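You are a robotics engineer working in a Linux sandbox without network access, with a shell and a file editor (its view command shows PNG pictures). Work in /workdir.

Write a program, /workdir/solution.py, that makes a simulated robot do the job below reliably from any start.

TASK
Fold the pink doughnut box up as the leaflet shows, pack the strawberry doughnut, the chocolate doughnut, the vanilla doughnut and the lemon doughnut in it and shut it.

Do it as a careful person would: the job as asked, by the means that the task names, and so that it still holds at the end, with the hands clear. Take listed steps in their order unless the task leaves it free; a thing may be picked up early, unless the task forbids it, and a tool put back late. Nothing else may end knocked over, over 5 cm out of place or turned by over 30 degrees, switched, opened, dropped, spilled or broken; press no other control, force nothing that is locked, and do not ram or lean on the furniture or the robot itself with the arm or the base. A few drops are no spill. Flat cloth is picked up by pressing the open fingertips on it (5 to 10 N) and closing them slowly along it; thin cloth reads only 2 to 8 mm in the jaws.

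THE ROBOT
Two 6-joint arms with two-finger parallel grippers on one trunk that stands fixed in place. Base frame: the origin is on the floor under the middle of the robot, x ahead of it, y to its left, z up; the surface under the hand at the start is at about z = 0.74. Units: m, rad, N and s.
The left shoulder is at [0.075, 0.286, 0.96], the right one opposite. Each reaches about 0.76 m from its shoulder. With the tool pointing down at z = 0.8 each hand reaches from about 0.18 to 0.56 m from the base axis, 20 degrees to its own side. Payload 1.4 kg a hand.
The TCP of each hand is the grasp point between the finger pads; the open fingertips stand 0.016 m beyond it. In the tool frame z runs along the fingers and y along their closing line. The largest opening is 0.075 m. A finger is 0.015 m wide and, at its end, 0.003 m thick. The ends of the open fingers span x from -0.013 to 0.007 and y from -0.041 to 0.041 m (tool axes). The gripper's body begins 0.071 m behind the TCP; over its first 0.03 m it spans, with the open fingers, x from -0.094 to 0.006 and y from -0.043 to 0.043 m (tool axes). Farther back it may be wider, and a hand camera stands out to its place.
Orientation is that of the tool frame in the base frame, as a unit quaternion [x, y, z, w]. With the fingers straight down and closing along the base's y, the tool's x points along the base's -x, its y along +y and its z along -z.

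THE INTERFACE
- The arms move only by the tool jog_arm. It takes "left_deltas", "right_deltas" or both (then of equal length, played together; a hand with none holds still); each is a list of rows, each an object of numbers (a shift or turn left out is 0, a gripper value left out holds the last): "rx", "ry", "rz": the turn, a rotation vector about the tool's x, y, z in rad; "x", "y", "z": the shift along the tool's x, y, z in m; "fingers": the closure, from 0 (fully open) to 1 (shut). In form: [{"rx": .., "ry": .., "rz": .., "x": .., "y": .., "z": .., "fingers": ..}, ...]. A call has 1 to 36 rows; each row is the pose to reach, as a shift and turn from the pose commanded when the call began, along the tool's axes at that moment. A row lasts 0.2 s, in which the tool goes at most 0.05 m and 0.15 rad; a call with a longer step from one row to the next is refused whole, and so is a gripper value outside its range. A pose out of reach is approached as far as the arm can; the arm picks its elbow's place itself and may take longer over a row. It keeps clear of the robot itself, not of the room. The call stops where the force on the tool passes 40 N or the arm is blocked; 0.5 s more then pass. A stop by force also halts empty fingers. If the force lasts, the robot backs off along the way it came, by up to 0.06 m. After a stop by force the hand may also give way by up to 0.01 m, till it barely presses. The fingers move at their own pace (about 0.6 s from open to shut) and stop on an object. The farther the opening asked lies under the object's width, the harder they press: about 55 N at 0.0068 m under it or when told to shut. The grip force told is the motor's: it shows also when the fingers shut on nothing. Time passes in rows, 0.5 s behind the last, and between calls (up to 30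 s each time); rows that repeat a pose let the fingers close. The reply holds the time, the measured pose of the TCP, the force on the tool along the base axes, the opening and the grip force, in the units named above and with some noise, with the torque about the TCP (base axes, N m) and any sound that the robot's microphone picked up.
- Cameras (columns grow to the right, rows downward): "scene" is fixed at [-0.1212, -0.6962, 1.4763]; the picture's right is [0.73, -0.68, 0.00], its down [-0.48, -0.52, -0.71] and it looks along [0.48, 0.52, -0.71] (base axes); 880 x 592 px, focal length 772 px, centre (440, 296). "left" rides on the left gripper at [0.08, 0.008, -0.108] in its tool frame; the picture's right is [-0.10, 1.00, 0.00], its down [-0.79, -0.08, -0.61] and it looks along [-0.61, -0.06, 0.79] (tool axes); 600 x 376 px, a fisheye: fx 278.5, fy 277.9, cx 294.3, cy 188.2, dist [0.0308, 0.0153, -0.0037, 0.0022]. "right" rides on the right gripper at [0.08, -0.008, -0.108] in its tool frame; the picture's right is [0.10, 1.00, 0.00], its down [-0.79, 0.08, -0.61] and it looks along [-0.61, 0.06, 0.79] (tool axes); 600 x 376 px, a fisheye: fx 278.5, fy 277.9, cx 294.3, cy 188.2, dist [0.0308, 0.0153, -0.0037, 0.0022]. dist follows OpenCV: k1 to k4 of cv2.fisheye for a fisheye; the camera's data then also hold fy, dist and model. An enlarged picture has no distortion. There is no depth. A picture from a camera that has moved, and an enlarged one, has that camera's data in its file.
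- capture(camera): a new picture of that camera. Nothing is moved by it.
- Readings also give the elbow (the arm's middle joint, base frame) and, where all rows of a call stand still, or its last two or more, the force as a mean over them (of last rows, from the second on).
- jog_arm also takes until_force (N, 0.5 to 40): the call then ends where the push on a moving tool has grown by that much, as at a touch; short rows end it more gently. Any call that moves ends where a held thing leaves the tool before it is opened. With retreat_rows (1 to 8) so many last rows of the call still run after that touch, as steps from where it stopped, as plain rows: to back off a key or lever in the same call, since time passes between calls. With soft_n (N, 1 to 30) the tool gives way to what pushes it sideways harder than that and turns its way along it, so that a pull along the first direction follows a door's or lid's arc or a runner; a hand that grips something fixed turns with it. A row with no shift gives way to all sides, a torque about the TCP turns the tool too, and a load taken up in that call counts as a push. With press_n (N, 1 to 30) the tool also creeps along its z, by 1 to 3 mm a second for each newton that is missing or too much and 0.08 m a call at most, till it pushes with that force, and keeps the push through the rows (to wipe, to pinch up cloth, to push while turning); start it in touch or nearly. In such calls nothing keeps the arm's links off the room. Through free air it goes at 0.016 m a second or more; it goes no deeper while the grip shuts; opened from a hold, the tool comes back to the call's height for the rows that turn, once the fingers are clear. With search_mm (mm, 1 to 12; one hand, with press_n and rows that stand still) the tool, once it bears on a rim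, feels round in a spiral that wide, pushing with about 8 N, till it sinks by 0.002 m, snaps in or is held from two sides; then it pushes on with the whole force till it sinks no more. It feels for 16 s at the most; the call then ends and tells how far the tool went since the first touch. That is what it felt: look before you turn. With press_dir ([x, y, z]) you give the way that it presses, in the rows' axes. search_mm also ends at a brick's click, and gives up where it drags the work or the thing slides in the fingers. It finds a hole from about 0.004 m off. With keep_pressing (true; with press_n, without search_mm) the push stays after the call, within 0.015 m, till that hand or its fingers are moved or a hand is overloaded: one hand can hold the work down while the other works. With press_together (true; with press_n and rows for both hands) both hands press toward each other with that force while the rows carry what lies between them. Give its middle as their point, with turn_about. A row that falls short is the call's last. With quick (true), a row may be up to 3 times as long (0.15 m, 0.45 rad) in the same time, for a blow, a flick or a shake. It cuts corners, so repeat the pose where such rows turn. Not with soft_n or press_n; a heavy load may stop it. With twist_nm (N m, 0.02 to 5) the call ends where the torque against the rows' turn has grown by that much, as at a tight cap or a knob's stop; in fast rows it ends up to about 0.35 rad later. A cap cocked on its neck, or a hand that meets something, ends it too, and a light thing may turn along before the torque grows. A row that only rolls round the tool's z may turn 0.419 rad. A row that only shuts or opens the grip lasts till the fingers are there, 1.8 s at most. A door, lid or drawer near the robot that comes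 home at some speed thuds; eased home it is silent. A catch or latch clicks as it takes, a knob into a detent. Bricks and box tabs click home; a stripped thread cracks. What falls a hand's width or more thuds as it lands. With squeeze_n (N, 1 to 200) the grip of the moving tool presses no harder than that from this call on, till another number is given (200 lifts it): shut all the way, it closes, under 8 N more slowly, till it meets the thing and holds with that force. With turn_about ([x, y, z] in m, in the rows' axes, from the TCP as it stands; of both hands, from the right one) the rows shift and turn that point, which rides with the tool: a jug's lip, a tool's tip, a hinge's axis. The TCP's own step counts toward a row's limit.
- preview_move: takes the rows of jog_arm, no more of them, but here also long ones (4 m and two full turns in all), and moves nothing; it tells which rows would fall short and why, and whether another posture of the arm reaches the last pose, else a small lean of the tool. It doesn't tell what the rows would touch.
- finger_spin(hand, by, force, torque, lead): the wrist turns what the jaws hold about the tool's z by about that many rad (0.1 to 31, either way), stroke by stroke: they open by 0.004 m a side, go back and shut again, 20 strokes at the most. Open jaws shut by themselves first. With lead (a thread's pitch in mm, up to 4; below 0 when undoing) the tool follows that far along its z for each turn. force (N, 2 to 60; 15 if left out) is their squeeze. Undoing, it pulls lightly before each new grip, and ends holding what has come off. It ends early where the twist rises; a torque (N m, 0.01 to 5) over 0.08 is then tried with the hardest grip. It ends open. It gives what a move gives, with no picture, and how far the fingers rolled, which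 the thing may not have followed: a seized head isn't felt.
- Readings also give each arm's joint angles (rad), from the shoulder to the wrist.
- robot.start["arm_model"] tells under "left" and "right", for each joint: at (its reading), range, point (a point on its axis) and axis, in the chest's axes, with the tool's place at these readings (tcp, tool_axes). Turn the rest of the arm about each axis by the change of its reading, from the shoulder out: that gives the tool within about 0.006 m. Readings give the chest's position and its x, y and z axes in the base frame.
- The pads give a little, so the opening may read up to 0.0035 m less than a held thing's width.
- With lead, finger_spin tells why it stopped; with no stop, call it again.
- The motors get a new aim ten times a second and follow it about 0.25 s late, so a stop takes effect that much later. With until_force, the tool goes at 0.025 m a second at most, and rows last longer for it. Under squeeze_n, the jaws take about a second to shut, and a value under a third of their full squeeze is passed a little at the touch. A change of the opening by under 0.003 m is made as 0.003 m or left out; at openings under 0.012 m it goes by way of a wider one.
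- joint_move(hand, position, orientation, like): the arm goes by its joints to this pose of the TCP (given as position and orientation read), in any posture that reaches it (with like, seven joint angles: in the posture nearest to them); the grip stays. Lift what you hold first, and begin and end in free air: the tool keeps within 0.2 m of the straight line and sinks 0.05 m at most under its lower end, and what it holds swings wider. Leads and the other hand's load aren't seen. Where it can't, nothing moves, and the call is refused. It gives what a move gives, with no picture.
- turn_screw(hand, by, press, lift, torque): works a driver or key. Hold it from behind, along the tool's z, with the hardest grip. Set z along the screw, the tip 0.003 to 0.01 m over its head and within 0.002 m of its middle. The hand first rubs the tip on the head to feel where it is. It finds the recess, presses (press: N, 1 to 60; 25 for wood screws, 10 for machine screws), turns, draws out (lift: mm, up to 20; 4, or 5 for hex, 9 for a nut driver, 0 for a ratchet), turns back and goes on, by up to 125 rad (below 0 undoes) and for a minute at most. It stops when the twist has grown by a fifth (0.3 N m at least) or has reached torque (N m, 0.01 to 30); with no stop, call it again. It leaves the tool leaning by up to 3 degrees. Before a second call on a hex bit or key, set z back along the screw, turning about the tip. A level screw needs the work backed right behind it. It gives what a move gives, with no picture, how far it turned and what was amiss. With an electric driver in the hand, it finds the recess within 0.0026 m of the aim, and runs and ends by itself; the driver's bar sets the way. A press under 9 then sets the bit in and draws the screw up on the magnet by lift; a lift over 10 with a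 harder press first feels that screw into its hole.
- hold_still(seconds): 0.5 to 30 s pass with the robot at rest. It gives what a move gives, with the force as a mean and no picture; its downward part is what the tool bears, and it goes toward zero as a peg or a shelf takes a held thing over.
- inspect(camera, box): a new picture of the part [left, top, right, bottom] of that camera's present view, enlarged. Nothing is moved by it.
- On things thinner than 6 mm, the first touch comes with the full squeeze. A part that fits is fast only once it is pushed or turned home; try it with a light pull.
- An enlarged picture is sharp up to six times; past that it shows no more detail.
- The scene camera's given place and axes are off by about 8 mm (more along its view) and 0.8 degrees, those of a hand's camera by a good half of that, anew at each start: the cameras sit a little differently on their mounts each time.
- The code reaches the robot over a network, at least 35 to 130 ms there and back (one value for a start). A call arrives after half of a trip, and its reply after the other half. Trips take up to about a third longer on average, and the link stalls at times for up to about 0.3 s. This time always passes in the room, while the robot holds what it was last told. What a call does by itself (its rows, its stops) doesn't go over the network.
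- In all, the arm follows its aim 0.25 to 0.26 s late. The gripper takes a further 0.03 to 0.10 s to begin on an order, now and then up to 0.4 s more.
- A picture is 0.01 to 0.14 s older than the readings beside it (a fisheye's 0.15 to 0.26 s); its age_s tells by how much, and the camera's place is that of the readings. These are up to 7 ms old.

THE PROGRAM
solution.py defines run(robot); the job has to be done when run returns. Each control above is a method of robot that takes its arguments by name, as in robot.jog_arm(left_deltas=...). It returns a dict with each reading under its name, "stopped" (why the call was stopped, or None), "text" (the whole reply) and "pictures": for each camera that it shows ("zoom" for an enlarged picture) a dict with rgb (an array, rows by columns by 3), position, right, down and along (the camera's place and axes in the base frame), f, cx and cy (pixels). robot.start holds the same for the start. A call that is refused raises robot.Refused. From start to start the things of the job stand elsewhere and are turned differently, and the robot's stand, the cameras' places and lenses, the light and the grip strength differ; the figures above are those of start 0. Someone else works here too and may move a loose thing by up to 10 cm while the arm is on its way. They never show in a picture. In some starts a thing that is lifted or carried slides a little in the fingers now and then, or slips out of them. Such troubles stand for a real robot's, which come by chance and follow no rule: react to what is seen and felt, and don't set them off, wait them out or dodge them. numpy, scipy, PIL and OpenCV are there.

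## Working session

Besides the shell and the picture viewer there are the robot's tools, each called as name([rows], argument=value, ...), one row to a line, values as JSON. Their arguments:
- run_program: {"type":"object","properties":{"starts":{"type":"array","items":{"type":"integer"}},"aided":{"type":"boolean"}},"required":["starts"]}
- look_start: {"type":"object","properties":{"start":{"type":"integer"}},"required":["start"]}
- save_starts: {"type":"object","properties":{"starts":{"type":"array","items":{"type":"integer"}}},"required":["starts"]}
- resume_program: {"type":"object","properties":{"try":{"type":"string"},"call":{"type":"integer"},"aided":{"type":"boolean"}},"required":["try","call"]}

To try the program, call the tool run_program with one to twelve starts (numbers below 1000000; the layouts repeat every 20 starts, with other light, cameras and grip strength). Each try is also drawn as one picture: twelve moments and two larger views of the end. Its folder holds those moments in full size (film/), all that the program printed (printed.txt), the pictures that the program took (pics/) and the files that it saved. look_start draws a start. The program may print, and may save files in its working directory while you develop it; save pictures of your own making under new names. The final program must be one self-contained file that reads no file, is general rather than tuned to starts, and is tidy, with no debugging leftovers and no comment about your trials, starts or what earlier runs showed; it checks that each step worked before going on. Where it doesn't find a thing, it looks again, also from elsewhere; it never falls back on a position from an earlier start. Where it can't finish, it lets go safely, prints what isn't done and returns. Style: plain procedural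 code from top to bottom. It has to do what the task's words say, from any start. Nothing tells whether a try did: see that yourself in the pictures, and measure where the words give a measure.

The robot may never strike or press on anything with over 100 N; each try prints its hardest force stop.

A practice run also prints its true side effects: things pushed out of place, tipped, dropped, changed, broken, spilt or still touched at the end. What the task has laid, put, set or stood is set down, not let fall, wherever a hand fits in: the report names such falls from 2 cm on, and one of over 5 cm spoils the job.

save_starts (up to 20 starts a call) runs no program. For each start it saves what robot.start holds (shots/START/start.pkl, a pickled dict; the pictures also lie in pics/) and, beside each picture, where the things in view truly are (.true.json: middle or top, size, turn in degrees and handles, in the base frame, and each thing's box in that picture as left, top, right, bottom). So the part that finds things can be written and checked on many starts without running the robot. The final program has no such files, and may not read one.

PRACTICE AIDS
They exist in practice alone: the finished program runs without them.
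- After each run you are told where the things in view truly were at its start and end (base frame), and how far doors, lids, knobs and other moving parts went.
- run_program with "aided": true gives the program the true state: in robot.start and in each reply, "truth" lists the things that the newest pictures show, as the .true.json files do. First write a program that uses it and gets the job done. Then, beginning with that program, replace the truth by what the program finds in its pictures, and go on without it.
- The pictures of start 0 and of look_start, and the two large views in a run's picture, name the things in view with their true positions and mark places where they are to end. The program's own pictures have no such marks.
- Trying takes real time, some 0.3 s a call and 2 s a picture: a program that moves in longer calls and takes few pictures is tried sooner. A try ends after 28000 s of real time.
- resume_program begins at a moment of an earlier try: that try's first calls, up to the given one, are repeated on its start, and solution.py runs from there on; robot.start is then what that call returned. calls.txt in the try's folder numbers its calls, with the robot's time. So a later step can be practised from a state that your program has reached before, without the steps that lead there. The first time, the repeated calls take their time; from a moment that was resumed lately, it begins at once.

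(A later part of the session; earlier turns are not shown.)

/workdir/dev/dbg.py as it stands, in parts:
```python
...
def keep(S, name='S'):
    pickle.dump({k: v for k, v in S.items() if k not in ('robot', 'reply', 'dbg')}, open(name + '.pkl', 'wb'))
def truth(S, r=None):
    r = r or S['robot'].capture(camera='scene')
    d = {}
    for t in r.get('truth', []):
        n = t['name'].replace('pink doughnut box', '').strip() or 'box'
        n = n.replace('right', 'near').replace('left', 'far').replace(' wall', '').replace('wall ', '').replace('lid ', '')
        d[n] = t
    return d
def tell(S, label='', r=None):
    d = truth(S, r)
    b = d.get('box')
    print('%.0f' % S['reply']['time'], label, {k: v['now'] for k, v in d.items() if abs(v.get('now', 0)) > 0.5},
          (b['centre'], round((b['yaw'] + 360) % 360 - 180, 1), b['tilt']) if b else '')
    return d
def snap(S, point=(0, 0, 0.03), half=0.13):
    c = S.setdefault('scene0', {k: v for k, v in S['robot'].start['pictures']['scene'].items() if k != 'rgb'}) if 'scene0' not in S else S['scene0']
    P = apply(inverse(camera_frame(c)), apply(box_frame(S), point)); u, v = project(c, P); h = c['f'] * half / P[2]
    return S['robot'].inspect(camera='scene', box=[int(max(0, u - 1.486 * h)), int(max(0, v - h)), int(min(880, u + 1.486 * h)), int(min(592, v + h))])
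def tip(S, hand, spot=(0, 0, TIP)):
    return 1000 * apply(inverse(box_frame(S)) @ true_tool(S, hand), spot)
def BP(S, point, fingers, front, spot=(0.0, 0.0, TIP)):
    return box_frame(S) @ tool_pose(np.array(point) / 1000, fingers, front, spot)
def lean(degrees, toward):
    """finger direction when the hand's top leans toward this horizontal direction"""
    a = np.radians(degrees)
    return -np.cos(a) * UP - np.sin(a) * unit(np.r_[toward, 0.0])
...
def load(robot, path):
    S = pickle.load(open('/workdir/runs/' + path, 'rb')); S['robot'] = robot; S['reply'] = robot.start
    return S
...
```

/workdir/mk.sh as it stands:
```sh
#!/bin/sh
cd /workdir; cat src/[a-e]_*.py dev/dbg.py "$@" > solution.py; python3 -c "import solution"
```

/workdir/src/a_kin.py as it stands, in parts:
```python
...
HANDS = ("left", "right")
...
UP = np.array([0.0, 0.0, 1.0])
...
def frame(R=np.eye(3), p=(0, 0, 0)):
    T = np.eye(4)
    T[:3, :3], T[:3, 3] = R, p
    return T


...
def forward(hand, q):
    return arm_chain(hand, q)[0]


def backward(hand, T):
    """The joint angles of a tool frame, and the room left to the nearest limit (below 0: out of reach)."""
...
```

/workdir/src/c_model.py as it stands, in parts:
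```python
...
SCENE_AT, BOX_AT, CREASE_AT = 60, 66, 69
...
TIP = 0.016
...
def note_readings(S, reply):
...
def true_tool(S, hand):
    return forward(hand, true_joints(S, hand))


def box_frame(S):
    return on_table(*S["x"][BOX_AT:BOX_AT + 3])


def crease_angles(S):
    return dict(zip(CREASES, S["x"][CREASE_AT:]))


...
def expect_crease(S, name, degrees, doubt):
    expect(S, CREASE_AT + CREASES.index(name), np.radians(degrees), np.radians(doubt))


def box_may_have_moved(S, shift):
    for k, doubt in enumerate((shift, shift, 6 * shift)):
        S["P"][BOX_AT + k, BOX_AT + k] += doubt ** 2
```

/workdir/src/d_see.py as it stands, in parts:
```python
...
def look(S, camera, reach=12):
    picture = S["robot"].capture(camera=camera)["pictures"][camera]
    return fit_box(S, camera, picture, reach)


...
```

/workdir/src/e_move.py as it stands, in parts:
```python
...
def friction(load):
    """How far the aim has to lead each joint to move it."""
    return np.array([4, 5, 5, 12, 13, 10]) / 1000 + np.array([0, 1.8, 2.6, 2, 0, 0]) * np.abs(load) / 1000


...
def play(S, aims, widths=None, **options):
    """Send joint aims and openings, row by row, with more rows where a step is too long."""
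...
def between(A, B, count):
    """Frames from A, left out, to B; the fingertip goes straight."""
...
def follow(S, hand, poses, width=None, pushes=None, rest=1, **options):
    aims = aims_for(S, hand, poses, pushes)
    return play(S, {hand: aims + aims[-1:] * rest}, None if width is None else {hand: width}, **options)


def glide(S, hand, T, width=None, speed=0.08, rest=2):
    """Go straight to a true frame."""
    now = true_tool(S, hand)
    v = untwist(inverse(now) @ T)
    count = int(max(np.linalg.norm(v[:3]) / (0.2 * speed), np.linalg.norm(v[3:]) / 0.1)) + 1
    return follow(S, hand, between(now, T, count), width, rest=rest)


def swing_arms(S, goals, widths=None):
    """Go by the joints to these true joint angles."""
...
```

resume_program(try="007_start2", call=19, aided=true)

```text
start 2: the program ran to its end; ended at 70 s after 24 calls; force stops 0; side effects: doughnut box is still touched; picture: runs/011_start2/film.png
truly, at the start (base frame, m): pink doughnut box middle [0.439, -0.141, 0.741], turned 176.0 degrees; strawberry doughnut middle [0.399, 0.247, 0.755], turned 175.0 degrees; pink doughnut box inside top [0.439, -0.143, 0.743], turned 176.0 degrees; chocolate doughnut middle [0.392, 0.162, 0.755], turned -114.0 degrees; vanilla doughnut middle [0.484, 0.241, 0.754], turned -44.0 degrees; lemon doughnut middle [0.477, 0.156, 0.755], turned 25.0 degrees; pink doughnut box right side middle [0.324, -0.133, 0.741], turned to 0.0 degrees (shut 90.0, open 0.0); doughnut tray middle [0.438, 0.201, 0.745], turned -94.0 degrees; pink doughnut box right front ear middle [0.333, -0.01, 0.741], turned to -0.0 degrees (shut 90.0, open 0.0); pink doughnut box right back ear middle [0.315, -0.252, 0.741], turned to 0.0 degrees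 (shut 90.0, open 0.0); pink doughnut box inner wall middle [0.452, 0.034, 0.741], turned to 0.0 degrees (shut 90.0, open 0.0); pink doughnut box front wall middle [0.448, -0.021, 0.741], turned to -0.0 degrees (shut 90.0, open 0.0); pink doughnut box wall top middle [0.45, 0.007, 0.741], turned to 0.0 degrees (shut 90.0, open 0.0); pink doughnut box back wall middle [0.43, -0.261, 0.741], turned to 0.0 degrees (shut 90.0, open 0.0); pink doughnut box left side middle [0.555, -0.149, 0.741], turned to 0.0 degrees (shut 90.0, open 0.0); pink doughnut box right lid wing middle [0.316, -0.372, 0.741], turned to 0.0 degrees (shut 90.0, open 0.0)
truly, at the end (base frame, m): pink doughnut box middle [0.426, -0.148, 0.741], turned 172.0 degrees; strawberry doughnut middle [0.399, 0.247, 0.755], turned 175.0 degrees; pink doughnut box inside top [0.426, -0.15, 0.743], turned 172.0 degrees; chocolate doughnut middle [0.392, 0.162, 0.755], turned -114.0 degrees; vanilla doughnut middle [0.484, 0.241, 0.754], turned -44.0 degrees; lemon doughnut middle [0.477, 0.156, 0.755], turned 25.0 degrees; pink doughnut box right side middle [0.312, -0.133, 0.744], turned to 6.2 degrees (shut 90.0, open 0.0); pink doughnut box right front ear middle [0.328, -0.012, 0.744], turned to 0.1 degrees (shut 90.0, open 0.0); pink doughnut box right back ear middle [0.296, -0.252, 0.744], turned to 0.2 degrees (shut 90.0, open 0.0); pink doughnut box front wall middle [0.442, -0.029, 0.742], turned to 0.3 degrees (shut 90.0, open 0.0); pink doughnut box back wall middle [0.41, -0.268, 0.742], turned to 0.0 degrees (shut 90.0, open 0.0); pink doughnut box wall top middle [0.446, -0.002, 0.742], turned to -0.0 degrees (shut 90.0, open 0.0); pink doughnut box inner wall middle [0.45, 0.025, 0.742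], turned to -0.0 degrees (shut 90.0, open 0.0); pink doughnut box left side middle [0.541, -0.164, 0.742], turned to 0.0 degrees (shut 90.0, open 0.0); pink doughnut box right lid wing middle [0.289, -0.372, 0.742], turned to 0.3 degrees (shut 90.0, open 0.0); pink doughnut box left front ear middle [0.557, -0.043, 0.742], turned to 0.0 degrees (shut 90.0, open 0.0)
truly, parts that move: pink doughnut box right side turns from 90 (shut) to 0 (open) degrees: 0 at the start, 0 to 28.4 on the way, 6.2 at the end; pink doughnut box right front ear turns from 90 (shut) to 0 (open) degrees: -0 at the start, -0 to 0.1 on the way, 0.1 at the end; pink doughnut box right back ear turns from 90 (shut) to 0 (open) degrees: 0 at the start, 0 to 0.2 on the way, 0.2 at the end; pink doughnut box inner wall turns from 90 (shut) to 0 (open) degrees: 0 at the start, 0 to 0 on the way, -0 at the end; pink doughnut box front wall turns from 90 (shut) to 0 (open) degrees: -0 at the start, -0 to 0.4 on the way, 0.3 at the end; pink doughnut box wall top turns from 90 (shut) to 0 (open) degrees: 0 at the start, 0 to 0 on the way, -0 at the end; pink doughnut box back wall turns from 90 (shut) to 0 (open) degrees: 0 at the start, 0 to 1 on the way, 0 at the end; pink doughnut box left side turns from 90 (shut) to 0 (open) degrees: 0 at the start, 0 to 0 on the way, 0 at the end
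38  {} ([0.439, -0.141, 0.741], -4.0, 0)
shut w 56.9 15.1 [-85.8   0. ] [-142.6   -1.8] [-4.5, 1.6, 27.7] 0.0
4 w 56.6 14.8 [-85.5   1.2] [-142.     4.4] [-2.9, 0.6, 25.0] 6.4
11 w 56.1 14.9 [-84.9   1.3] [-140.1   11.5] [-2.5, 2.4, 24.2] 15.5
18 w 53.4 9.5 [-86.7   1.6] [-137.4   18.3] [-1.7, 2.6, 22.3] 24.2
25 w 43.5 13.4 [-96.4   2.1] [-135.3   21.5] [-0.9, 2.6, 21.0] 28.4
32 w 21.3 0.1 [-103.8    1.8] [-121.8   13.2] [3.2, 2.2, 18.7] 6.1
open w 69.8 0.1 [-109.8    3.5] [-166.5   44.1] [3.9, 1.8, 7.2] 6.2
56  {'near side': 7.1} ([0.428, -0.148, 0.742], -8.0, 0)
shut w 60.1 10.0 [-88.3   1.2] [-148.4    1.5] [-3.6, 2.2, 27.2] -0.0
8 w 47.6 0.1 [-89.    1.6] [-136.3    7.1] [-1.1, 1.5, 20.6] 6.2
16 w 24.8 0.2 [-89.3   1.8] [-113.4    7.8] [1.8, 1.0, 17.9] 6.2
24 w 0.0 0.1 [-90.5   1.7] [-90.5   1.7] [2.4, 1.7, 18.4] 6.2
32 w 0.0 0.1 [-89.8   1.1] [-89.8   1.1] [2.1, 1.9, 17.9] 6.2
open w 69.4 0.1 [-91.    3.9] [-149.3   41.6] [5.1, 0.5, 7.0] 6.2
```

```bash
cd /workdir && cat > dev/exp8.py <<'E'
def press(S, h, T, force, width=None):
    up = frame(p=(0, 0, 0.02)) @ T
    swing_arms(S, {h: backward(h, frame(p=(0, 0, 0.05)) @ T)[0]}, None if width is None else {h: width})
    poses = between(true_tool(S, h), up, 2) + between(up, T, 4) + [T] * 2
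    follow(S, h, poses, pushes=[np.zeros(3)] * 6 + [-force / 2 * UP, -force * UP])
def run(robot):
    S = load(robot, '007_start2/S.pkl'); h = 'right'; X = box_frame(S)[:3, 0]
    w = 0.05
    def P(theta, beta=10, r=47.4, out=0, dz=0):
        t = np.radians(theta)
        f = lean(beta, (-1, 0)); y = np.cross(f, (0, -1, 0)); s = -np.sign(y[2])
        return BP(S, (-91.5 - r * np.cos(t) - 1.5 * np.sin(t) - out, -20, 1.5 + dz + r * np.sin(t) - 1.5 * np.cos(t)), f, (0, -1, 0), (0, s * w / 2, TIP))
    glide(S, h, P(0, out=10, dz=50), w); look(S, h); tell(S)
    T = BP(S, (20, 50, 3), lean(35, (-.5, 1)), (1, .5, 0)); print('room', backward('left', T)[1], backward(h, P(0))[1])
    T = max((BP(S, (20, 50, 3), lean(35, (-.5, 1)), f) for f in ((1, .5, 0), (-1, -.5, 0), (-.5, 1, 0))), key=lambda T: backward('left', T)[1])
    press(S, 'left', T, 20, 0.0); print('holder', tip(S, 'left'), S['reply']['left_wrist_force'])
    keep(S)
    follow(S, h, between(true_tool(S, h), P(0, out=8), 6) + [P(0, out=8)], pushes=[np.zeros(3)] * 6 + [-2 * UP])
    spot = (0, w / 2, TIP) if tip(S, h, (0, w / 2, TIP))[2] < tip(S, h, (0, -w / 2, TIP))[2] else (0, -w / 2, TIP)
    def rep(label):
        print(label, tip(S, h, spot), S['reply'][h + '_wrist_force'], 1000 * (S['aim'][h] - S['q'][h])); tell(S, '', S['reply'])
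    rep('down')
    follow(S, h, between(P(0, out=8), P(0), 3) + [P(0)] * 2, pushes=[-2 * UP] * 3 + [4 * X - UP, 9 * X - UP]); rep('edge')
    last = 0
    for th in (6, 12, 20, 35, 55):
        ths = np.linspace(last, th, 4)[1:]; last = th
        follow(S, h, [P(t) for t in ths], pushes=[9 * (X * np.cos(np.radians(t)) - UP * np.sin(np.radians(t))) + 2 * (X * np.sin(np.radians(t)) + UP * np.cos(np.radians(t))) for t in ths]); rep(th)
    snap(S, (-0.11, 0, 0.02), 0.08)
    glide(S, h, P(30, out=15)); rep('free'); tell(S, 'free', robot.hold_still(seconds=3)); keep(S, 'S2')
E
./mk.sh dev/exp8.py
```

```text
(no output)
```

resume_program(try="007_start2", call=19, aided=true)

```text
start 2: the program ran to its end; ended at 62 s after 15 calls; force stops 0; side effects: doughnut box is still touched; picture: runs/012_start2/film.png
truly, at the start (base frame, m): pink doughnut box middle [0.439, -0.141, 0.741], turned 176.0 degrees; strawberry doughnut middle [0.399, 0.247, 0.755], turned 175.0 degrees; pink doughnut box inside top [0.439, -0.143, 0.743], turned 176.0 degrees; chocolate doughnut middle [0.392, 0.162, 0.755], turned -114.0 degrees; vanilla doughnut middle [0.484, 0.241, 0.754], turned -44.0 degrees; lemon doughnut middle [0.477, 0.156, 0.755], turned 25.0 degrees; pink doughnut box right side middle [0.324, -0.133, 0.741], turned to 0.0 degrees (shut 90.0, open 0.0); doughnut tray middle [0.438, 0.201, 0.745], turned -94.0 degrees; pink doughnut box right front ear middle [0.333, -0.01, 0.741], turned to -0.0 degrees (shut 90.0, open 0.0); pink doughnut box right back ear middle [0.315, -0.252, 0.741], turned to 0.0 degrees (shut 90.0, open 0.0); pink doughnut box inner wall middle [0.452, 0.034, 0.741], turned to 0.0 degrees (shut 90.0,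 open 0.0); pink doughnut box front wall middle [0.448, -0.021, 0.741], turned to -0.0 degrees (shut 90.0, open 0.0); pink doughnut box wall top middle [0.45, 0.007, 0.741], turned to 0.0 degrees (shut 90.0, open 0.0); pink doughnut box back wall middle [0.43, -0.261, 0.741], turned to 0.0 degrees (shut 90.0, open 0.0); pink doughnut box left side middle [0.555, -0.149, 0.741], turned to 0.0 degrees (shut 90.0, open 0.0); pink doughnut box right lid wing middle [0.316, -0.372, 0.741], turned to 0.0 degrees (shut 90.0, open 0.0)
truly, at the end (base frame, m): pink doughnut box middle [0.441, -0.142, 0.741], turned 176.0 degrees; strawberry doughnut middle [0.399, 0.247, 0.755], turned 175.0 degrees; pink doughnut box inside top [0.441, -0.144, 0.743], turned 176.0 degrees; chocolate doughnut middle [0.392, 0.162, 0.755], turned -114.0 degrees; vanilla doughnut middle [0.484, 0.241, 0.754], turned -44.0 degrees; lemon doughnut middle [0.477, 0.156, 0.755], turned 25.0 degrees; pink doughnut box right side middle [0.326, -0.134, 0.741], turned to 0.0 degrees (shut 90.0, open 0.0); pink doughnut box front wall middle [0.449, -0.022, 0.742], turned to 0.0 degrees (shut 90.0, open 0.0); pink doughnut box wall top middle [0.451, 0.006, 0.742], turned to -0.0 degrees (shut 90.0, open 0.0); pink doughnut box right back ear middle [0.318, -0.254, 0.742], turned to 0.0 degrees (shut 90.0, open 0.0); pink doughnut box inner wall middle [0.453, 0.033, 0.742], turned to -0.0 degrees (shut 90.0, open 0.0); pink doughnut box left side middle [0.556, -0.15, 0.742], turned to 0.0 degrees (shut 90.0, open 0.0); pink doughnut box left front ear middle [0.564, -0.028, 0.742], turned to 0.0 degrees (shut 90.0, open 0.0); pink doughnut box right front ear middle [0.334, -0.012, 0.742], turned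 to 0.0 degrees (shut 90.0, open 0.0); pink doughnut box back wall middle [0.433, -0.263, 0.742], turned to 0.0 degrees (shut 90.0, open 0.0); pink doughnut box left back ear middle [0.548, -0.27, 0.742], turned to 0.0 degrees (shut 90.0, open 0.0)
truly, parts that move: pink doughnut box right side turns from 90 (shut) to 0 (open) degrees: 0 at the start, 0 to 0 on the way, 0 at the end; pink doughnut box right front ear turns from 90 (shut) to 0 (open) degrees: -0 at the start, -0 to -0 on the way, 0 at the end; pink doughnut box right back ear turns from 90 (shut) to 0 (open) degrees: 0 at the start, 0 to 0 on the way, 0 at the end; pink doughnut box inner wall turns from 90 (shut) to 0 (open) degrees: 0 at the start, 0 to 0 on the way, -0 at the end; pink doughnut box front wall turns from 90 (shut) to 0 (open) degrees: -0 at the start, -0 to -0 on the way, 0 at the end; pink doughnut box wall top turns from 90 (shut) to 0 (open) degrees: 0 at the start, 0 to 0 on the way, -0 at the end; pink doughnut box back wall turns from 90 (shut) to 0 (open) degrees: 0 at the start, 0 to 0 on the way, 0 at the end; pink doughnut box left side turns from 90 (shut) to 0 (open) degrees: 0 at the start, 0 to 0 on the way, 0 at the end
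38  {} ([0.439, -0.141, 0.741], -4.0, 0)
room 0.1335758892673291 0.8092325709378612
holder [13.4 54.2 -5.6] [-4.4, 5.6, 28.9]
down [-150.8  -21.1    0.6] [-0.4, 1.6, 7.9] [-12.4  22.   15.1 -26.2   3.5  11.1]
47  {} ([0.439, -0.141, 0.741], -4.0, 0)
edge [-109.   -16.4   10.1] [-1.6, -0.5, 0.4] [ -9.    2.8  -9.6 -10.1 -23.6  12.3]
49  {} ([0.441, -0.142, 0.741], -4.0, 0)
6 [-102.1  -15.5   18.9] [0.6, 0.6, -2.3] [  2.1 -24.8  -4.3   9.9 -12.8  -7.5]
50  {} ([0.441, -0.142, 0.741], -4.0, 0)
12 [-103.3  -17.9   20.5] [0.4, 0.0, -2.9] [  2.1 -31.7  -9.8  11.1  -8.   -2.9]
52  {} ([0.441, -0.142, 0.741], -4.0, 0)
20 [-102.2  -16.1   27.2] [-0.6, -0.1, -2.1] [ -3.8 -25.8 -14.6  14.4  -0.8   4.8]
53  {} ([0.441, -0.142, 0.741], -4.0, 0)
35 [-100.9  -20.1   33.2] [-0.8, -0.4, -1.8] [ -9.9 -28.7 -14.2  19.3  14.8   8.8]
55  {} ([0.441, -0.142, 0.741], -4.0, 0)
55 [-104.2  -22.    38.6] [-2.0, 1.5, -2.2] [-11.6 -19.2 -18.4  14.9  14.   12.2]
56  {} ([0.441, -0.142, 0.741], -4.0, 0)
free [-149.7  -21.    23.1] [2.9, 1.4, -1.0] [  7.  -19.   12.4 -15.2   9.8  -8.7]
58  {} ([0.441, -0.142, 0.741], -4.0, 0)
58 free {} ([0.441, -0.142, 0.741], -4.0, 0)
```

```bash
cd /workdir && tail -17 runs/012_start2/calls.txt | tr '\n' ';'; cat > dev/exp9.py <<'E'
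def run(robot):
    S = load(robot, '012_start2/S.pkl'); h = 'right'; X = box_frame(S)[:3, 0]
    robot.capture(camera='scene')
    w = 0.05
    def P(theta, beta=10, r=47.4, out=0, dz=0):
        t = np.radians(theta)
        f = lean(beta, (-1, 0)); y = np.cross(f, (0, -1, 0)); s = -np.sign(y[2])
        return BP(S, (-91.5 - r * np.cos(t) - 1.5 * np.sin(t) - out, -20, 1.5 + dz + r * np.sin(t) - 1.5 * np.cos(t)), f, (0, -1, 0), (0, s * w / 2, TIP))
    follow(S, h, between(true_tool(S, h), P(0, out=6), 6) + [P(0, out=6)], pushes=[np.zeros(3)] * 6 + [-6 * UP])
    spot = (0, w / 2, TIP) if tip(S, h, (0, w / 2, TIP))[2] < tip(S, h, (0, -w / 2, TIP))[2] else (0, -w / 2, TIP)
    def rep(label):
        d = truth(S, S['reply'])
        print(label, tip(S, h, spot), S['reply'][h + '_wrist_force'], 1000 * (S['aim'][h] - S['q'][h]), d['near side']['now'], d['box']['centre'][:2])
    rep('down')
    for fx, fz in ((4, -8), (8, -8), (10, -6), (10, -3), (10, 0)):
        follow(S, h, [P(0)] * 2, pushes=[fx * X + fz * UP] * 2); rep((fx, fz))
    last = 0
    for th in (6, 12, 20, 35, 55):
        ths = np.linspace(last, th, 4)[1:]; last = th
        follow(S, h, [P(t) for t in ths], pushes=[10 * (X * np.cos(np.radians(t)) - UP * np.sin(np.radians(t))) + 1 * (X * np.sin(np.radians(t)) + UP * np.cos(np.radians(t))) for t in ths]); rep(th)
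    snap(S, (-0.11, 0, 0.02), 0.08)
    glide(S, h, P(30, out=15)); rep('free'); tell(S, 'free', robot.hold_still(seconds=3)); keep(S, 'S2')
E
./mk.sh dev/exp9.py
```

```text
18 33.7 s capture;19 34.0 s capture;20 38.1 s jog_arm;21 38.2 s capture;22 38.4 s capture;23 42.1 s jog_arm;24 45.0 s jog_arm;25 47.2 s jog_arm;26 49.1 s jog_arm;27 50.5 s jog_arm;28 51.9 s jog_arm;29 53.4 s jog_arm;30 54.8 s jog_arm;31 56.2 s jog_arm;32 56.3 s inspect;33 58.0 s jog_arm;34 61.6 s hold_still;
```

resume_program(try="012_start2", call=24, aided=true)

```text
start 2: the program ran to its end; ended at 66 s after 15 calls; force stops 0; side effects: doughnut box is still touched; picture: runs/013_start2/film.png
truly, at the start (base frame, m): pink doughnut box middle [0.439, -0.141, 0.741], turned 176.0 degrees; strawberry doughnut middle [0.399, 0.247, 0.755], turned 175.0 degrees; pink doughnut box inside top [0.439, -0.143, 0.743], turned 176.0 degrees; chocolate doughnut middle [0.392, 0.162, 0.755], turned -114.0 degrees; vanilla doughnut middle [0.484, 0.241, 0.754], turned -44.0 degrees; lemon doughnut middle [0.477, 0.156, 0.755], turned 25.0 degrees; pink doughnut box right side middle [0.324, -0.133, 0.741], turned to 0.0 degrees (shut 90.0, open 0.0); doughnut tray middle [0.438, 0.201, 0.745], turned -94.0 degrees; pink doughnut box right front ear middle [0.333, -0.01, 0.741], turned to -0.0 degrees (shut 90.0, open 0.0); pink doughnut box right back ear middle [0.315, -0.252, 0.741], turned to 0.0 degrees (shut 90.0, open 0.0); pink doughnut box inner wall middle [0.452, 0.034, 0.741], turned to 0.0 degrees (shut 90.0, open 0.0); pink doughnut box front wall middle [0.448, -0.021, 0.741], turned to -0.0 degrees (shut 90.0, open 0.0); pink doughnut box wall top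 middle [0.45, 0.007, 0.741], turned to 0.0 degrees (shut 90.0, open 0.0); pink doughnut box back wall middle [0.43, -0.261, 0.741], turned to 0.0 degrees (shut 90.0, open 0.0); pink doughnut box left side middle [0.555, -0.149, 0.741], turned to 0.0 degrees (shut 90.0, open 0.0); pink doughnut box right lid wing middle [0.316, -0.372, 0.741], turned to 0.0 degrees (shut 90.0, open 0.0)
truly, at the end (base frame, m): pink doughnut box middle [0.444, -0.144, 0.741], turned 177.0 degrees; strawberry doughnut middle [0.399, 0.247, 0.755], turned 175.0 degrees; pink doughnut box inside top [0.444, -0.146, 0.743], turned 177.0 degrees; chocolate doughnut middle [0.392, 0.162, 0.755], turned -114.0 degrees; vanilla doughnut middle [0.484, 0.241, 0.754], turned -44.0 degrees; lemon doughnut middle [0.477, 0.156, 0.755], turned 25.0 degrees; pink doughnut box right side middle [0.329, -0.138, 0.742], turned to 1.2 degrees (shut 90.0, open 0.0); pink doughnut box front wall middle [0.451, -0.023, 0.742], turned to 0.0 degrees (shut 90.0, open 0.0); pink doughnut box wall top middle [0.452, 0.004, 0.742], turned to -0.0 degrees (shut 90.0, open 0.0); pink doughnut box right back ear middle [0.323, -0.258, 0.742], turned to 0.0 degrees (shut 90.0, open 0.0); pink doughnut box inner wall middle [0.454, 0.031, 0.742], turned to -0.0 degrees (shut 90.0, open 0.0); pink doughnut box left side middle [0.56, -0.15, 0.742], turned to 0.0 degrees (shut 90.0, open 0.0); pink doughnut box left front ear middle [0.566, -0.028, 0.742], turned to 0.0 degrees (shut 90.0, open 0.0); pink doughnut box right front ear middle [0.336, -0.015, 0.742], turned to 0.0 degrees (shut 90.0, open 0.0); pink doughnut box back wall middle [0.438, -0.265, 0.741], turned to 0.0 degrees (shut 90.0, open 0.0);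 pink doughnut box left back ear middle [0.553, -0.27, 0.742], turned to 0.0 degrees (shut 90.0, open 0.0)
truly, parts that move: pink doughnut box right side turns from 90 (shut) to 0 (open) degrees: 0 at the start, 0 to 1.2 on the way, 1.2 at the end; pink doughnut box right front ear turns from 90 (shut) to 0 (open) degrees: -0 at the start, -0 to -0 on the way, 0 at the end; pink doughnut box right back ear turns from 90 (shut) to 0 (open) degrees: 0 at the start, 0 to 0 on the way, 0 at the end; pink doughnut box inner wall turns from 90 (shut) to 0 (open) degrees: 0 at the start, 0 to 0 on the way, -0 at the end; pink doughnut box front wall turns from 90 (shut) to 0 (open) degrees: -0 at the start, -0 to -0 on the way, 0 at the end; pink doughnut box wall top turns from 90 (shut) to 0 (open) degrees: 0 at the start, 0 to 0 on the way, -0 at the end; pink doughnut box back wall turns from 90 (shut) to 0 (open) degrees: 0 at the start, 0 to 0 on the way, 0 at the end; pink doughnut box left side turns from 90 (shut) to 0 (open) degrees: 0 at the start, 0 to 0 on the way, 0 at the end
down [-149.5  -22.1    0.2] [0.5, 1.2, 10.7] [-10.1  34.5  23.8 -30.3  22.    9.3] 0.0 [0.439, -0.141]
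(4, -8) [-148.   -22.3    0.4] [-6.7, 0.7, 8.9] [-19.   38.4 -17.2 -60.7 -24.2  21. ] 0.0 [0.439, -0.141]
(8, -8) [-137.6  -23.8    0.7] [-4.6, -1.0, 3.0] [-14.8  22.2 -23.2 -68.6 -60.   23.3] -0.0 [0.44, -0.141]
(10, -6) [-137.1  -24.5    0.5] [-2.0, 0.4, -0.6] [ -4.1  -7.7 -12.2 -78.2 -62.7  15.9] 0.2 [0.44, -0.142]
(10, -3) [-135.3  -25.7    1.3] [-2.0, 0.1, -2.4] [ -3.3 -30.5 -18.4 -76.8 -66.6  18.6] 0.4 [0.442, -0.142]
(10, 0) [-132.8  -27.1    2.7] [-2.1, -0.4, -3.5] [ -4.5 -39.5 -23.5 -76.9 -62.9  20.3] 1.1 [0.444, -0.144]
6 [-107.2  -16.1   18.3] [-0.8, 0.4, -2.2] [ -4.8 -23.1  -7.9  -6.9 -14.5   8.7] 1.2 [0.444, -0.144]
12 [-105.1  -14.2   21.7] [-0.3, 0.4, -2.4] [ -7.1 -22.  -14.7  11.9  -8.5  11.2] 1.2 [0.444, -0.144]
20 [-102.4  -15.2   27.8] [-0.3, -0.6, -1.6] [ -7.6 -22.5 -11.1   7.6   1.8  13.5] 1.2 [0.444, -0.144]
35 [-103.7  -21.5   32.7] [-0.9, 0.2, -2.3] [ -9.6 -22.2 -16.1  12.   12.9  11. ] 1.2 [0.444, -0.144]
55 [-106.8  -22.3   36.9] [-0.4, 0.1, -2.0] [ -8.6 -15.4 -17.1  14.4  10.7  11.3] 1.2 [0.444, -0.144]
free [-150.5  -20.9   21.1] [2.6, 1.1, -1.6] [  5.5 -27.1  13.3 -12.9   9.5  -7.7] 1.2 [0.444, -0.144]
63 free {'near side': 1.2} ([0.444, -0.144, 0.741], -3.0, 0)
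```

```bash
cd /workdir
cat > dev/exp10.py <<'E'
def grip_pose(S, s, theta, w, out=0, r=47.4):
    t = np.radians(theta)
    E = np.array([s * (91.5 + r * np.cos(t) + 1.5 * np.sin(t) + out), 0, 1.5 + r * np.sin(t) - 1.5 * np.cos(t)])
    f = lean(np.degrees(np.arcsin((E[2] - 3) / w)), (-s, 0)); y = np.cross(f, (0, -1, 0))
    return BP(S, E, f, (0, -1, 0), (0, s * np.sign(y[0]) * w / 2000, TIP))
def run(robot):
    S = load(robot, '007_start2/S.pkl'); h = 'right'; s = -1; N = 24
    glide(S, h, frame(p=(0, 0, 0.06)) @ grip_pose(S, s, 0, 74, 5), 0.074); look(S, h); tell(S)
    def report(label):
        w = S['width'][h]; d = truth(S, S['reply']); a, b = sorted([tip(S, h, (0, k * w / 2, TIP))[::2] for k in (1, -1)], key=lambda p: -p[0])
        print(label, 'w %.1f' % (w * 1000), S['reply'][h + '_gripper_force'], a, b, S['reply'][h + '_wrist_force'], d['near side']['now'], d['box']['centre'][:2])
    T = grip_pose(S, s, 0, 74, 5)
    follow(S, h, between(true_tool(S, h), T, 6) + [T] * 2, pushes=[np.zeros(3)] * 6 + [-4 * UP, -8 * UP]); report('down')
    follow(S, h, [grip_pose(S, s, 0, 69, 0)] * 2 + [grip_pose(S, s, 0, 66, 0)] * 3, np.array([69, 69, 69, 65.5, 65.5]) / 1000, pushes=[-8 * UP, -8 * UP] + [-N * UP] * 3); report('shut')
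    w, th = 65.5, 0
    for k in range(6):
        w -= 3.1
        follow(S, h, [grip_pose(S, s, t, w + 2) for t in th + np.array([2.5, 5, 7.5])], w / 1000, pushes=[-N * UP] * 3); th += 7.5; report(th)
    snap(S, (s * 0.11, 0, 0.02), 0.07)
    T = grip_pose(S, s, th, w + 2); y = s * np.sign(T[:3, 1] @ box_frame(S)[:3, 0])
    follow(S, h, [T @ frame(p=(0, y * 0.005, 0))] * 3, (w + 12) / 1000, pushes=[-6 * UP] * 3); report('open')
    glide(S, h, frame(p=(0, 0, 0.03)) @ T); tell(S, 'free'); keep(S)
E
./mk.sh dev/exp10.py
```

```text
(no output)
```

resume_program(try="007_start2", call=19, aided=true)

```text
start 2: the program ran to its end; ended at 55 s after 15 calls; force stops 0; side effects: none; picture: runs/014_start2/film.png
truly, at the start (base frame, m): pink doughnut box middle [0.439, -0.141, 0.741], turned 176.0 degrees; strawberry doughnut middle [0.399, 0.247, 0.755], turned 175.0 degrees; pink doughnut box inside top [0.439, -0.143, 0.743], turned 176.0 degrees; chocolate doughnut middle [0.392, 0.162, 0.755], turned -114.0 degrees; vanilla doughnut middle [0.484, 0.241, 0.754], turned -44.0 degrees; lemon doughnut middle [0.477, 0.156, 0.755], turned 25.0 degrees; pink doughnut box right side middle [0.324, -0.133, 0.741], turned to 0.0 degrees (shut 90.0, open 0.0); doughnut tray middle [0.438, 0.201, 0.745], turned -94.0 degrees; pink doughnut box right front ear middle [0.333, -0.01, 0.741], turned to -0.0 degrees (shut 90.0, open 0.0); pink doughnut box right back ear middle [0.315, -0.252, 0.741], turned to 0.0 degrees (shut 90.0, open 0.0); pink doughnut box inner wall middle [0.452, 0.034, 0.741], turned to 0.0 degrees (shut 90.0, open 0.0); pink doughnut box front wall middle [0.448, -0.021, 0.741], turned to -0.0 degrees (shut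 90.0, open 0.0); pink doughnut box wall top middle [0.45, 0.007, 0.741], turned to 0.0 degrees (shut 90.0, open 0.0); pink doughnut box back wall middle [0.43, -0.261, 0.741], turned to 0.0 degrees (shut 90.0, open 0.0); pink doughnut box left side middle [0.555, -0.149, 0.741], turned to 0.0 degrees (shut 90.0, open 0.0); pink doughnut box right lid wing middle [0.316, -0.372, 0.741], turned to 0.0 degrees (shut 90.0, open 0.0)
truly, at the end (base frame, m): pink doughnut box middle [0.439, -0.141, 0.742], turned 176.0 degrees; strawberry doughnut middle [0.399, 0.247, 0.755], turned 175.0 degrees; pink doughnut box inside top [0.438, -0.142, 0.743], turned 176.0 degrees; chocolate doughnut middle [0.392, 0.162, 0.755], turned -114.0 degrees; vanilla doughnut middle [0.484, 0.241, 0.754], turned -44.0 degrees; lemon doughnut middle [0.477, 0.156, 0.755], turned 25.0 degrees; pink doughnut box right side middle [0.323, -0.133, 0.742], turned to 0.0 degrees (shut 90.0, open 0.0); pink doughnut box right back ear middle [0.315, -0.252, 0.742], turned to 0.0 degrees (shut 90.0, open 0.0); pink doughnut box right front ear middle [0.332, -0.01, 0.742], turned to 0.0 degrees (shut 90.0, open 0.0); pink doughnut box front wall middle [0.447, -0.02, 0.742], turned to 0.0 degrees (shut 90.0, open 0.0); pink doughnut box back wall middle [0.43, -0.261, 0.742], turned to 0.0 degrees (shut 90.0, open 0.0); pink doughnut box wall top middle [0.449, 0.007, 0.742], turned to -0.0 degrees (shut 90.0, open 0.0); pink doughnut box inner wall middle [0.451, 0.034, 0.742], turned to -0.0 degrees (shut 90.0, open 0.0); pink doughnut box left side middle [0.554, -0.149, 0.742], turned to 0.0 degrees (shut 90.0, open 0.0); pink doughnut box right lid wing middle [0.316, -0.372, 0.742], turned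 to 0.0 degrees (shut 90.0, open 0.0); pink doughnut box left back ear middle [0.545, -0.269, 0.742], turned to 0.0 degrees (shut 90.0, open 0.0)
truly, parts that move: pink doughnut box right side turns from 90 (shut) to 0 (open) degrees: 0 at the start, 0 to 14.4 on the way, 0 at the end; pink doughnut box right front ear turns from 90 (shut) to 0 (open) degrees: -0 at the start, -0 to -0 on the way, 0 at the end; pink doughnut box right back ear turns from 90 (shut) to 0 (open) degrees: 0 at the start, 0 to 0 on the way, 0 at the end; pink doughnut box inner wall turns from 90 (shut) to 0 (open) degrees: 0 at the start, 0 to 0 on the way, -0 at the end; pink doughnut box front wall turns from 90 (shut) to 0 (open) degrees: -0 at the start, -0 to -0 on the way, 0 at the end; pink doughnut box wall top turns from 90 (shut) to 0 (open) degrees: 0 at the start, 0 to 0 on the way, -0 at the end; pink doughnut box back wall turns from 90 (shut) to 0 (open) degrees: 0 at the start, 0 to 0 on the way, 0 at the end; pink doughnut box left side turns from 90 (shut) to 0 (open) degrees: 0 at the start, 0 to 0 on the way, 0 at the end
38  {} ([0.439, -0.141, 0.741], -4.0, 0)
down w 74.1 0.1 [-74.7   2.3] [-148.8   -0.2] [-1.6, 1.4, 12.6] 0.0 [0.439, -0.141]
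shut w 65.7 0.1 [-77.6   0.9] [-143.3   -1.2] [-0.2, 0.7, 22.8] 0.0 [0.438, -0.141]
7.5 w 64.6 9.9 [-77.7   1.2] [-142.2    4.7] [-4.3, 0.9, 22.7] 6.9 [0.438, -0.141]
15.0 w 61.5 9.7 [-79.4   1.4] [-140.1   11. ] [-3.6, 2.2, 21.5] 14.4 [0.438, -0.141]
22.5 w 55.9 0.1 [-82.    1.4] [-135.8   16.7] [-1.9, 2.1, 20.3] 0.0 [0.44, -0.141]
30.0 w 52.4 0.1 [-82.5   1.5] [-130.9   21.3] [-1.2, 3.1, 19.5] 0.0 [0.439, -0.141]
37.5 w 48.8 0.1 [-82.5   1.5] [-124.7   26. ] [2.1, 2.1, 19.2] 0.0 [0.439, -0.141]
45.0 w 47.3 0.0 [-83.    1.9] [-119.8   31.6] [1.8, 1.9, 18.1] 0.0 [0.439, -0.141]
open w 59.1 0.1 [-83.9   4.4] [-130.1   41.3] [6.7, 2.9, 2.9] 0.0 [0.439, -0.141]
54 free {} ([0.439, -0.141, 0.742], -4.0, 0)
```

```bash
cd /workdir && tail -2 runs/010_start2/calls.txt; cat >> dev/dbg.py <<'E'
def resync(S, lift=0.04):
    note_readings(S, S['robot'].start)
    for h in HANDS:
        T = frame(p=(0, 0, lift)) @ forward(h, S['q'][h]); q = backward(h, T)[0]
        r = S['robot'].joint_move(hand=h, position=T[:3, 3].tolist(), orientation=Rotation.from_matrix(T[:3, :3]).as_quat().tolist())
        note_readings(S, r); S['aim'][h] = q; print('resync', h, 1000 * (q - S['q'][h]))
def press(S, h, T, force, width=None):
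    up = frame(p=(0, 0, 0.02)) @ T
    swing_arms(S, {h: backward(h, frame(p=(0, 0, 0.05)) @ T)[0]}, None if width is None else {h: width})
    poses = between(true_tool(S, h), up, 2) + between(up, T, 4) + [T] * 2
    follow(S, h, poses, pushes=[np.zeros(3)] * 6 + [-force / 2 * UP, -force * UP])
E
cat > dev/exp11.py <<'E'
def run(robot):
    S = load(robot, '007_start2/S.pkl'); h = 'right'; resync(S)
    S['x'][BOX_AT] -= 0.011; box_may_have_moved(S, 0.004); expect_crease(S, 'near side', 9, 3)
    X = box_frame(S)[:3, 0]; w = 0.06
    def P(x, z, beta=20):
        f = lean(beta, (-1, 0)); y = np.cross(f, (0, -1, 0)); s = -np.sign(y[2])
        return BP(S, (x, -20, z), f, (0, -1, 0), (0, s * w / 2, TIP))
    glide(S, h, P(-150, 60), w); print(look(S, h, 28), np.degrees(crease_angles(S)['near side'])); tell(S)
    T = max((BP(S, (20, 50, 3), lean(35, (-.5, 1)), f) for f in ((1, .5, 0), (-1, -.5, 0), (-.5, 1, 0))), key=lambda T: backward('left', T)[1])
    press(S, 'left', T, 15, 0.0); print('holder', tip(S, 'left'), S['reply']['left_wrist_force'])
    spot = (0, w / 2, TIP) if tip(S, h, (0, w / 2, TIP))[2] < tip(S, h, (0, -w / 2, TIP))[2] else (0, -w / 2, TIP)
    def rep(label):
        d = truth(S, S['reply'])
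        print(label, tip(S, h, spot), S['reply'][h + '_wrist_force'], 1000 * (S['aim'][h] - S['q'][h]), d['near side']['now'], d['box']['centre'][:2])
    glide(S, h, P(-152, 1.5)); rep('down')
    def go(x, z, beta=20):
        glide(S, h, P(x, z, beta), speed=0.04); rep((x, z))
    go(-138, 2); go(-132, 10); go(-124, 18); snap(S, (-0.11, 0, 0.02), 0.08); go(-112, 26); go(-100, 32, 10); go(-88, 34, 0); go(-112, 34, 0); go(-76, 34, -10); snap(S, (-0.11, 0, 0.02), 0.08); go(-66, 30, -20); go(-80, 32, -10); go(-105, 34, 0)
    tell(S, 'free', robot.hold_still(seconds=5)); keep(S)
E
./mk.sh dev/exp11.py
```

```text
45 71.6 s jog_arm
46 73.0 s jog_arm
```

resume_program(try="010_start2", call=46, aided=true)

```text
start 2: the program crashed; ended at 73 s after 1 calls; force stops 0; side effects: doughnut box is still touched; picture: runs/015_start2/film.png
truly, at the start (base frame, m): pink doughnut box middle [0.439, -0.141, 0.741], turned 176.0 degrees; strawberry doughnut middle [0.399, 0.247, 0.755], turned 175.0 degrees; pink doughnut box inside top [0.439, -0.143, 0.743], turned 176.0 degrees; chocolate doughnut middle [0.392, 0.162, 0.755], turned -114.0 degrees; vanilla doughnut middle [0.484, 0.241, 0.754], turned -44.0 degrees; lemon doughnut middle [0.477, 0.156, 0.755], turned 25.0 degrees; pink doughnut box right side middle [0.324, -0.133, 0.741], turned to 0.0 degrees (shut 90.0, open 0.0); doughnut tray middle [0.438, 0.201, 0.745], turned -94.0 degrees; pink doughnut box right front ear middle [0.333, -0.01, 0.741], turned to -0.0 degrees (shut 90.0, open 0.0); pink doughnut box right back ear middle [0.315, -0.252, 0.741], turned to 0.0 degrees (shut 90.0, open 0.0); pink doughnut box inner wall middle [0.452, 0.034, 0.741], turned to 0.0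 degrees (shut 90.0, open 0.0); pink doughnut box front wall middle [0.448, -0.021, 0.741], turned to -0.0 degrees (shut 90.0, open 0.0); pink doughnut box wall top middle [0.45, 0.007, 0.741], turned to 0.0 degrees (shut 90.0, open 0.0); pink doughnut box back wall middle [0.43, -0.261, 0.741], turned to 0.0 degrees (shut 90.0, open 0.0); pink doughnut box left side middle [0.555, -0.149, 0.741], turned to 0.0 degrees (shut 90.0, open 0.0); pink doughnut box right lid wing middle [0.316, -0.372, 0.741], turned to 0.0 degrees (shut 90.0, open 0.0)
truly, at the end (base frame, m): pink doughnut box middle [0.428, -0.139, 0.741], turned 177.0 degrees; strawberry doughnut middle [0.399, 0.247, 0.755], turned 175.0 degrees; pink doughnut box inside top [0.428, -0.14, 0.743], turned 177.0 degrees; chocolate doughnut middle [0.392, 0.162, 0.755], turned -114.0 degrees; vanilla doughnut middle [0.484, 0.241, 0.754], turned -44.0 degrees; lemon doughnut middle [0.477, 0.156, 0.755], turned 25.0 degrees; pink doughnut box right side middle [0.313, -0.133, 0.745], turned to 9.0 degrees (shut 90.0, open 0.0); pink doughnut box right back ear middle [0.307, -0.253, 0.745], turned to 0.0 degrees (shut 90.0, open 0.0); pink doughnut box right front ear middle [0.319, -0.011, 0.745], turned to 0.0 degrees (shut 90.0, open 0.0); pink doughnut box front wall middle [0.434, -0.018, 0.742], turned to 0.1 degrees (shut 90.0, open 0.0); pink doughnut box back wall middle [0.422, -0.259, 0.742], turned to 0.0 degrees (shut 90.0, open 0.0); pink doughnut box wall top middle [0.435, 0.009, 0.742], turned to -0.0 degrees (shut 90.0, open 0.0); pink doughnut box inner wall middle [0.436, 0.036, 0.742], turned to -0.0 degrees (shut 90.0, open 0.0); pink doughnut box left side middle [0.543, -0.144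, 0.742], turned to 0.0 degrees (shut 90.0, open 0.0); pink doughnut box right lid wing middle [0.31, -0.373, 0.742], turned to 0.0 degrees (shut 90.0, open 0.0); pink doughnut box left back ear middle [0.537, -0.265, 0.742], turned to 0.0 degrees (shut 90.0, open 0.0)
truly, parts that move: pink doughnut box right side turns from 90 (shut) to 0 (open) degrees: 0 at the start, 0 to 23 on the way, 9 at the end; pink doughnut box right front ear turns from 90 (shut) to 0 (open) degrees: -0 at the start, -0 to -0 on the way, 0 at the end; pink doughnut box right back ear turns from 90 (shut) to 0 (open) degrees: 0 at the start, 0 to 0 on the way, 0 at the end; pink doughnut box inner wall turns from 90 (shut) to 0 (open) degrees: 0 at the start, 0 to 0 on the way, -0 at the end; pink doughnut box front wall turns from 90 (shut) to 0 (open) degrees: -0 at the start, -0 to 0.1 on the way, 0.1 at the end; pink doughnut box wall top turns from 90 (shut) to 0 (open) degrees: 0 at the start, 0 to 0 on the way, -0 at the end; pink doughnut box back wall turns from 90 (shut) to 0 (open) degrees: 0 at the start, 0 to 0 on the way, 0 at the end; pink doughnut box left side turns from 90 (shut) to 0 (open) degrees: 0 at the start, 0 to 0 on the way, 0 at the end
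Traceback (most recent call last):
  File "solution.py", line 690, in run
    S = load(robot, '007_start2/S.pkl'); h = 'right'; resync(S)
                                                      ~~~~~~^^^
  File "solution.py", line 682, in resync
    r = S['robot'].joint_move(hand=h, position=T[:3, 3].tolist(), orientation=Rotation.from_matrix(T[:3, :3]).as_quat().tolist())
Refused: it found no way there; nothing moved
```

```bash
cd /workdir && cat >> src/e_move.py <<'E'


def find_aim(S, hand):
    """After a stop, in free air: the true aim lies midway between where the joints rest from either side."""
    home, lags = S["aim"][hand].copy(), []
    step = np.array([0.02, -0.06, -0.05, 0.04, 0.04, 0.04])
    for aim in (home + step, home):
        play(S, {hand: [aim] * 3})
        lags.append(S["q"][hand] - aim)
    S["aim"][hand] = home + np.mean(lags, axis=0) + S["drag"][hand][0]
    S["way"][hand] = -np.sign(step)
E
python3 - <<'E'
s=open('/workdir/dev/dbg.py').read()
i=s.index('def resync'); j=s.index('def press')
s=s[:i]+'''def resync(S, h, lift=0.05):
    note_readings(S, S['robot'].start); S['aim'][h] = S['q'][h].copy()
    glide(S, h, frame(p=(0, 0, lift)) @ true_tool(S, h))
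    for k in range(2):
        a = S['aim'][h].copy(); find_aim(S, h); print('resync', 1000 * (S['aim'][h] - a))
'''+s[j:]
open('/workdir/dev/dbg.py','w').write(s)
E
sed -i 's/resync(S)/resync(S, h)/' dev/exp11.py; ./mk.sh dev/exp11.py
```

```text
(no output)
```

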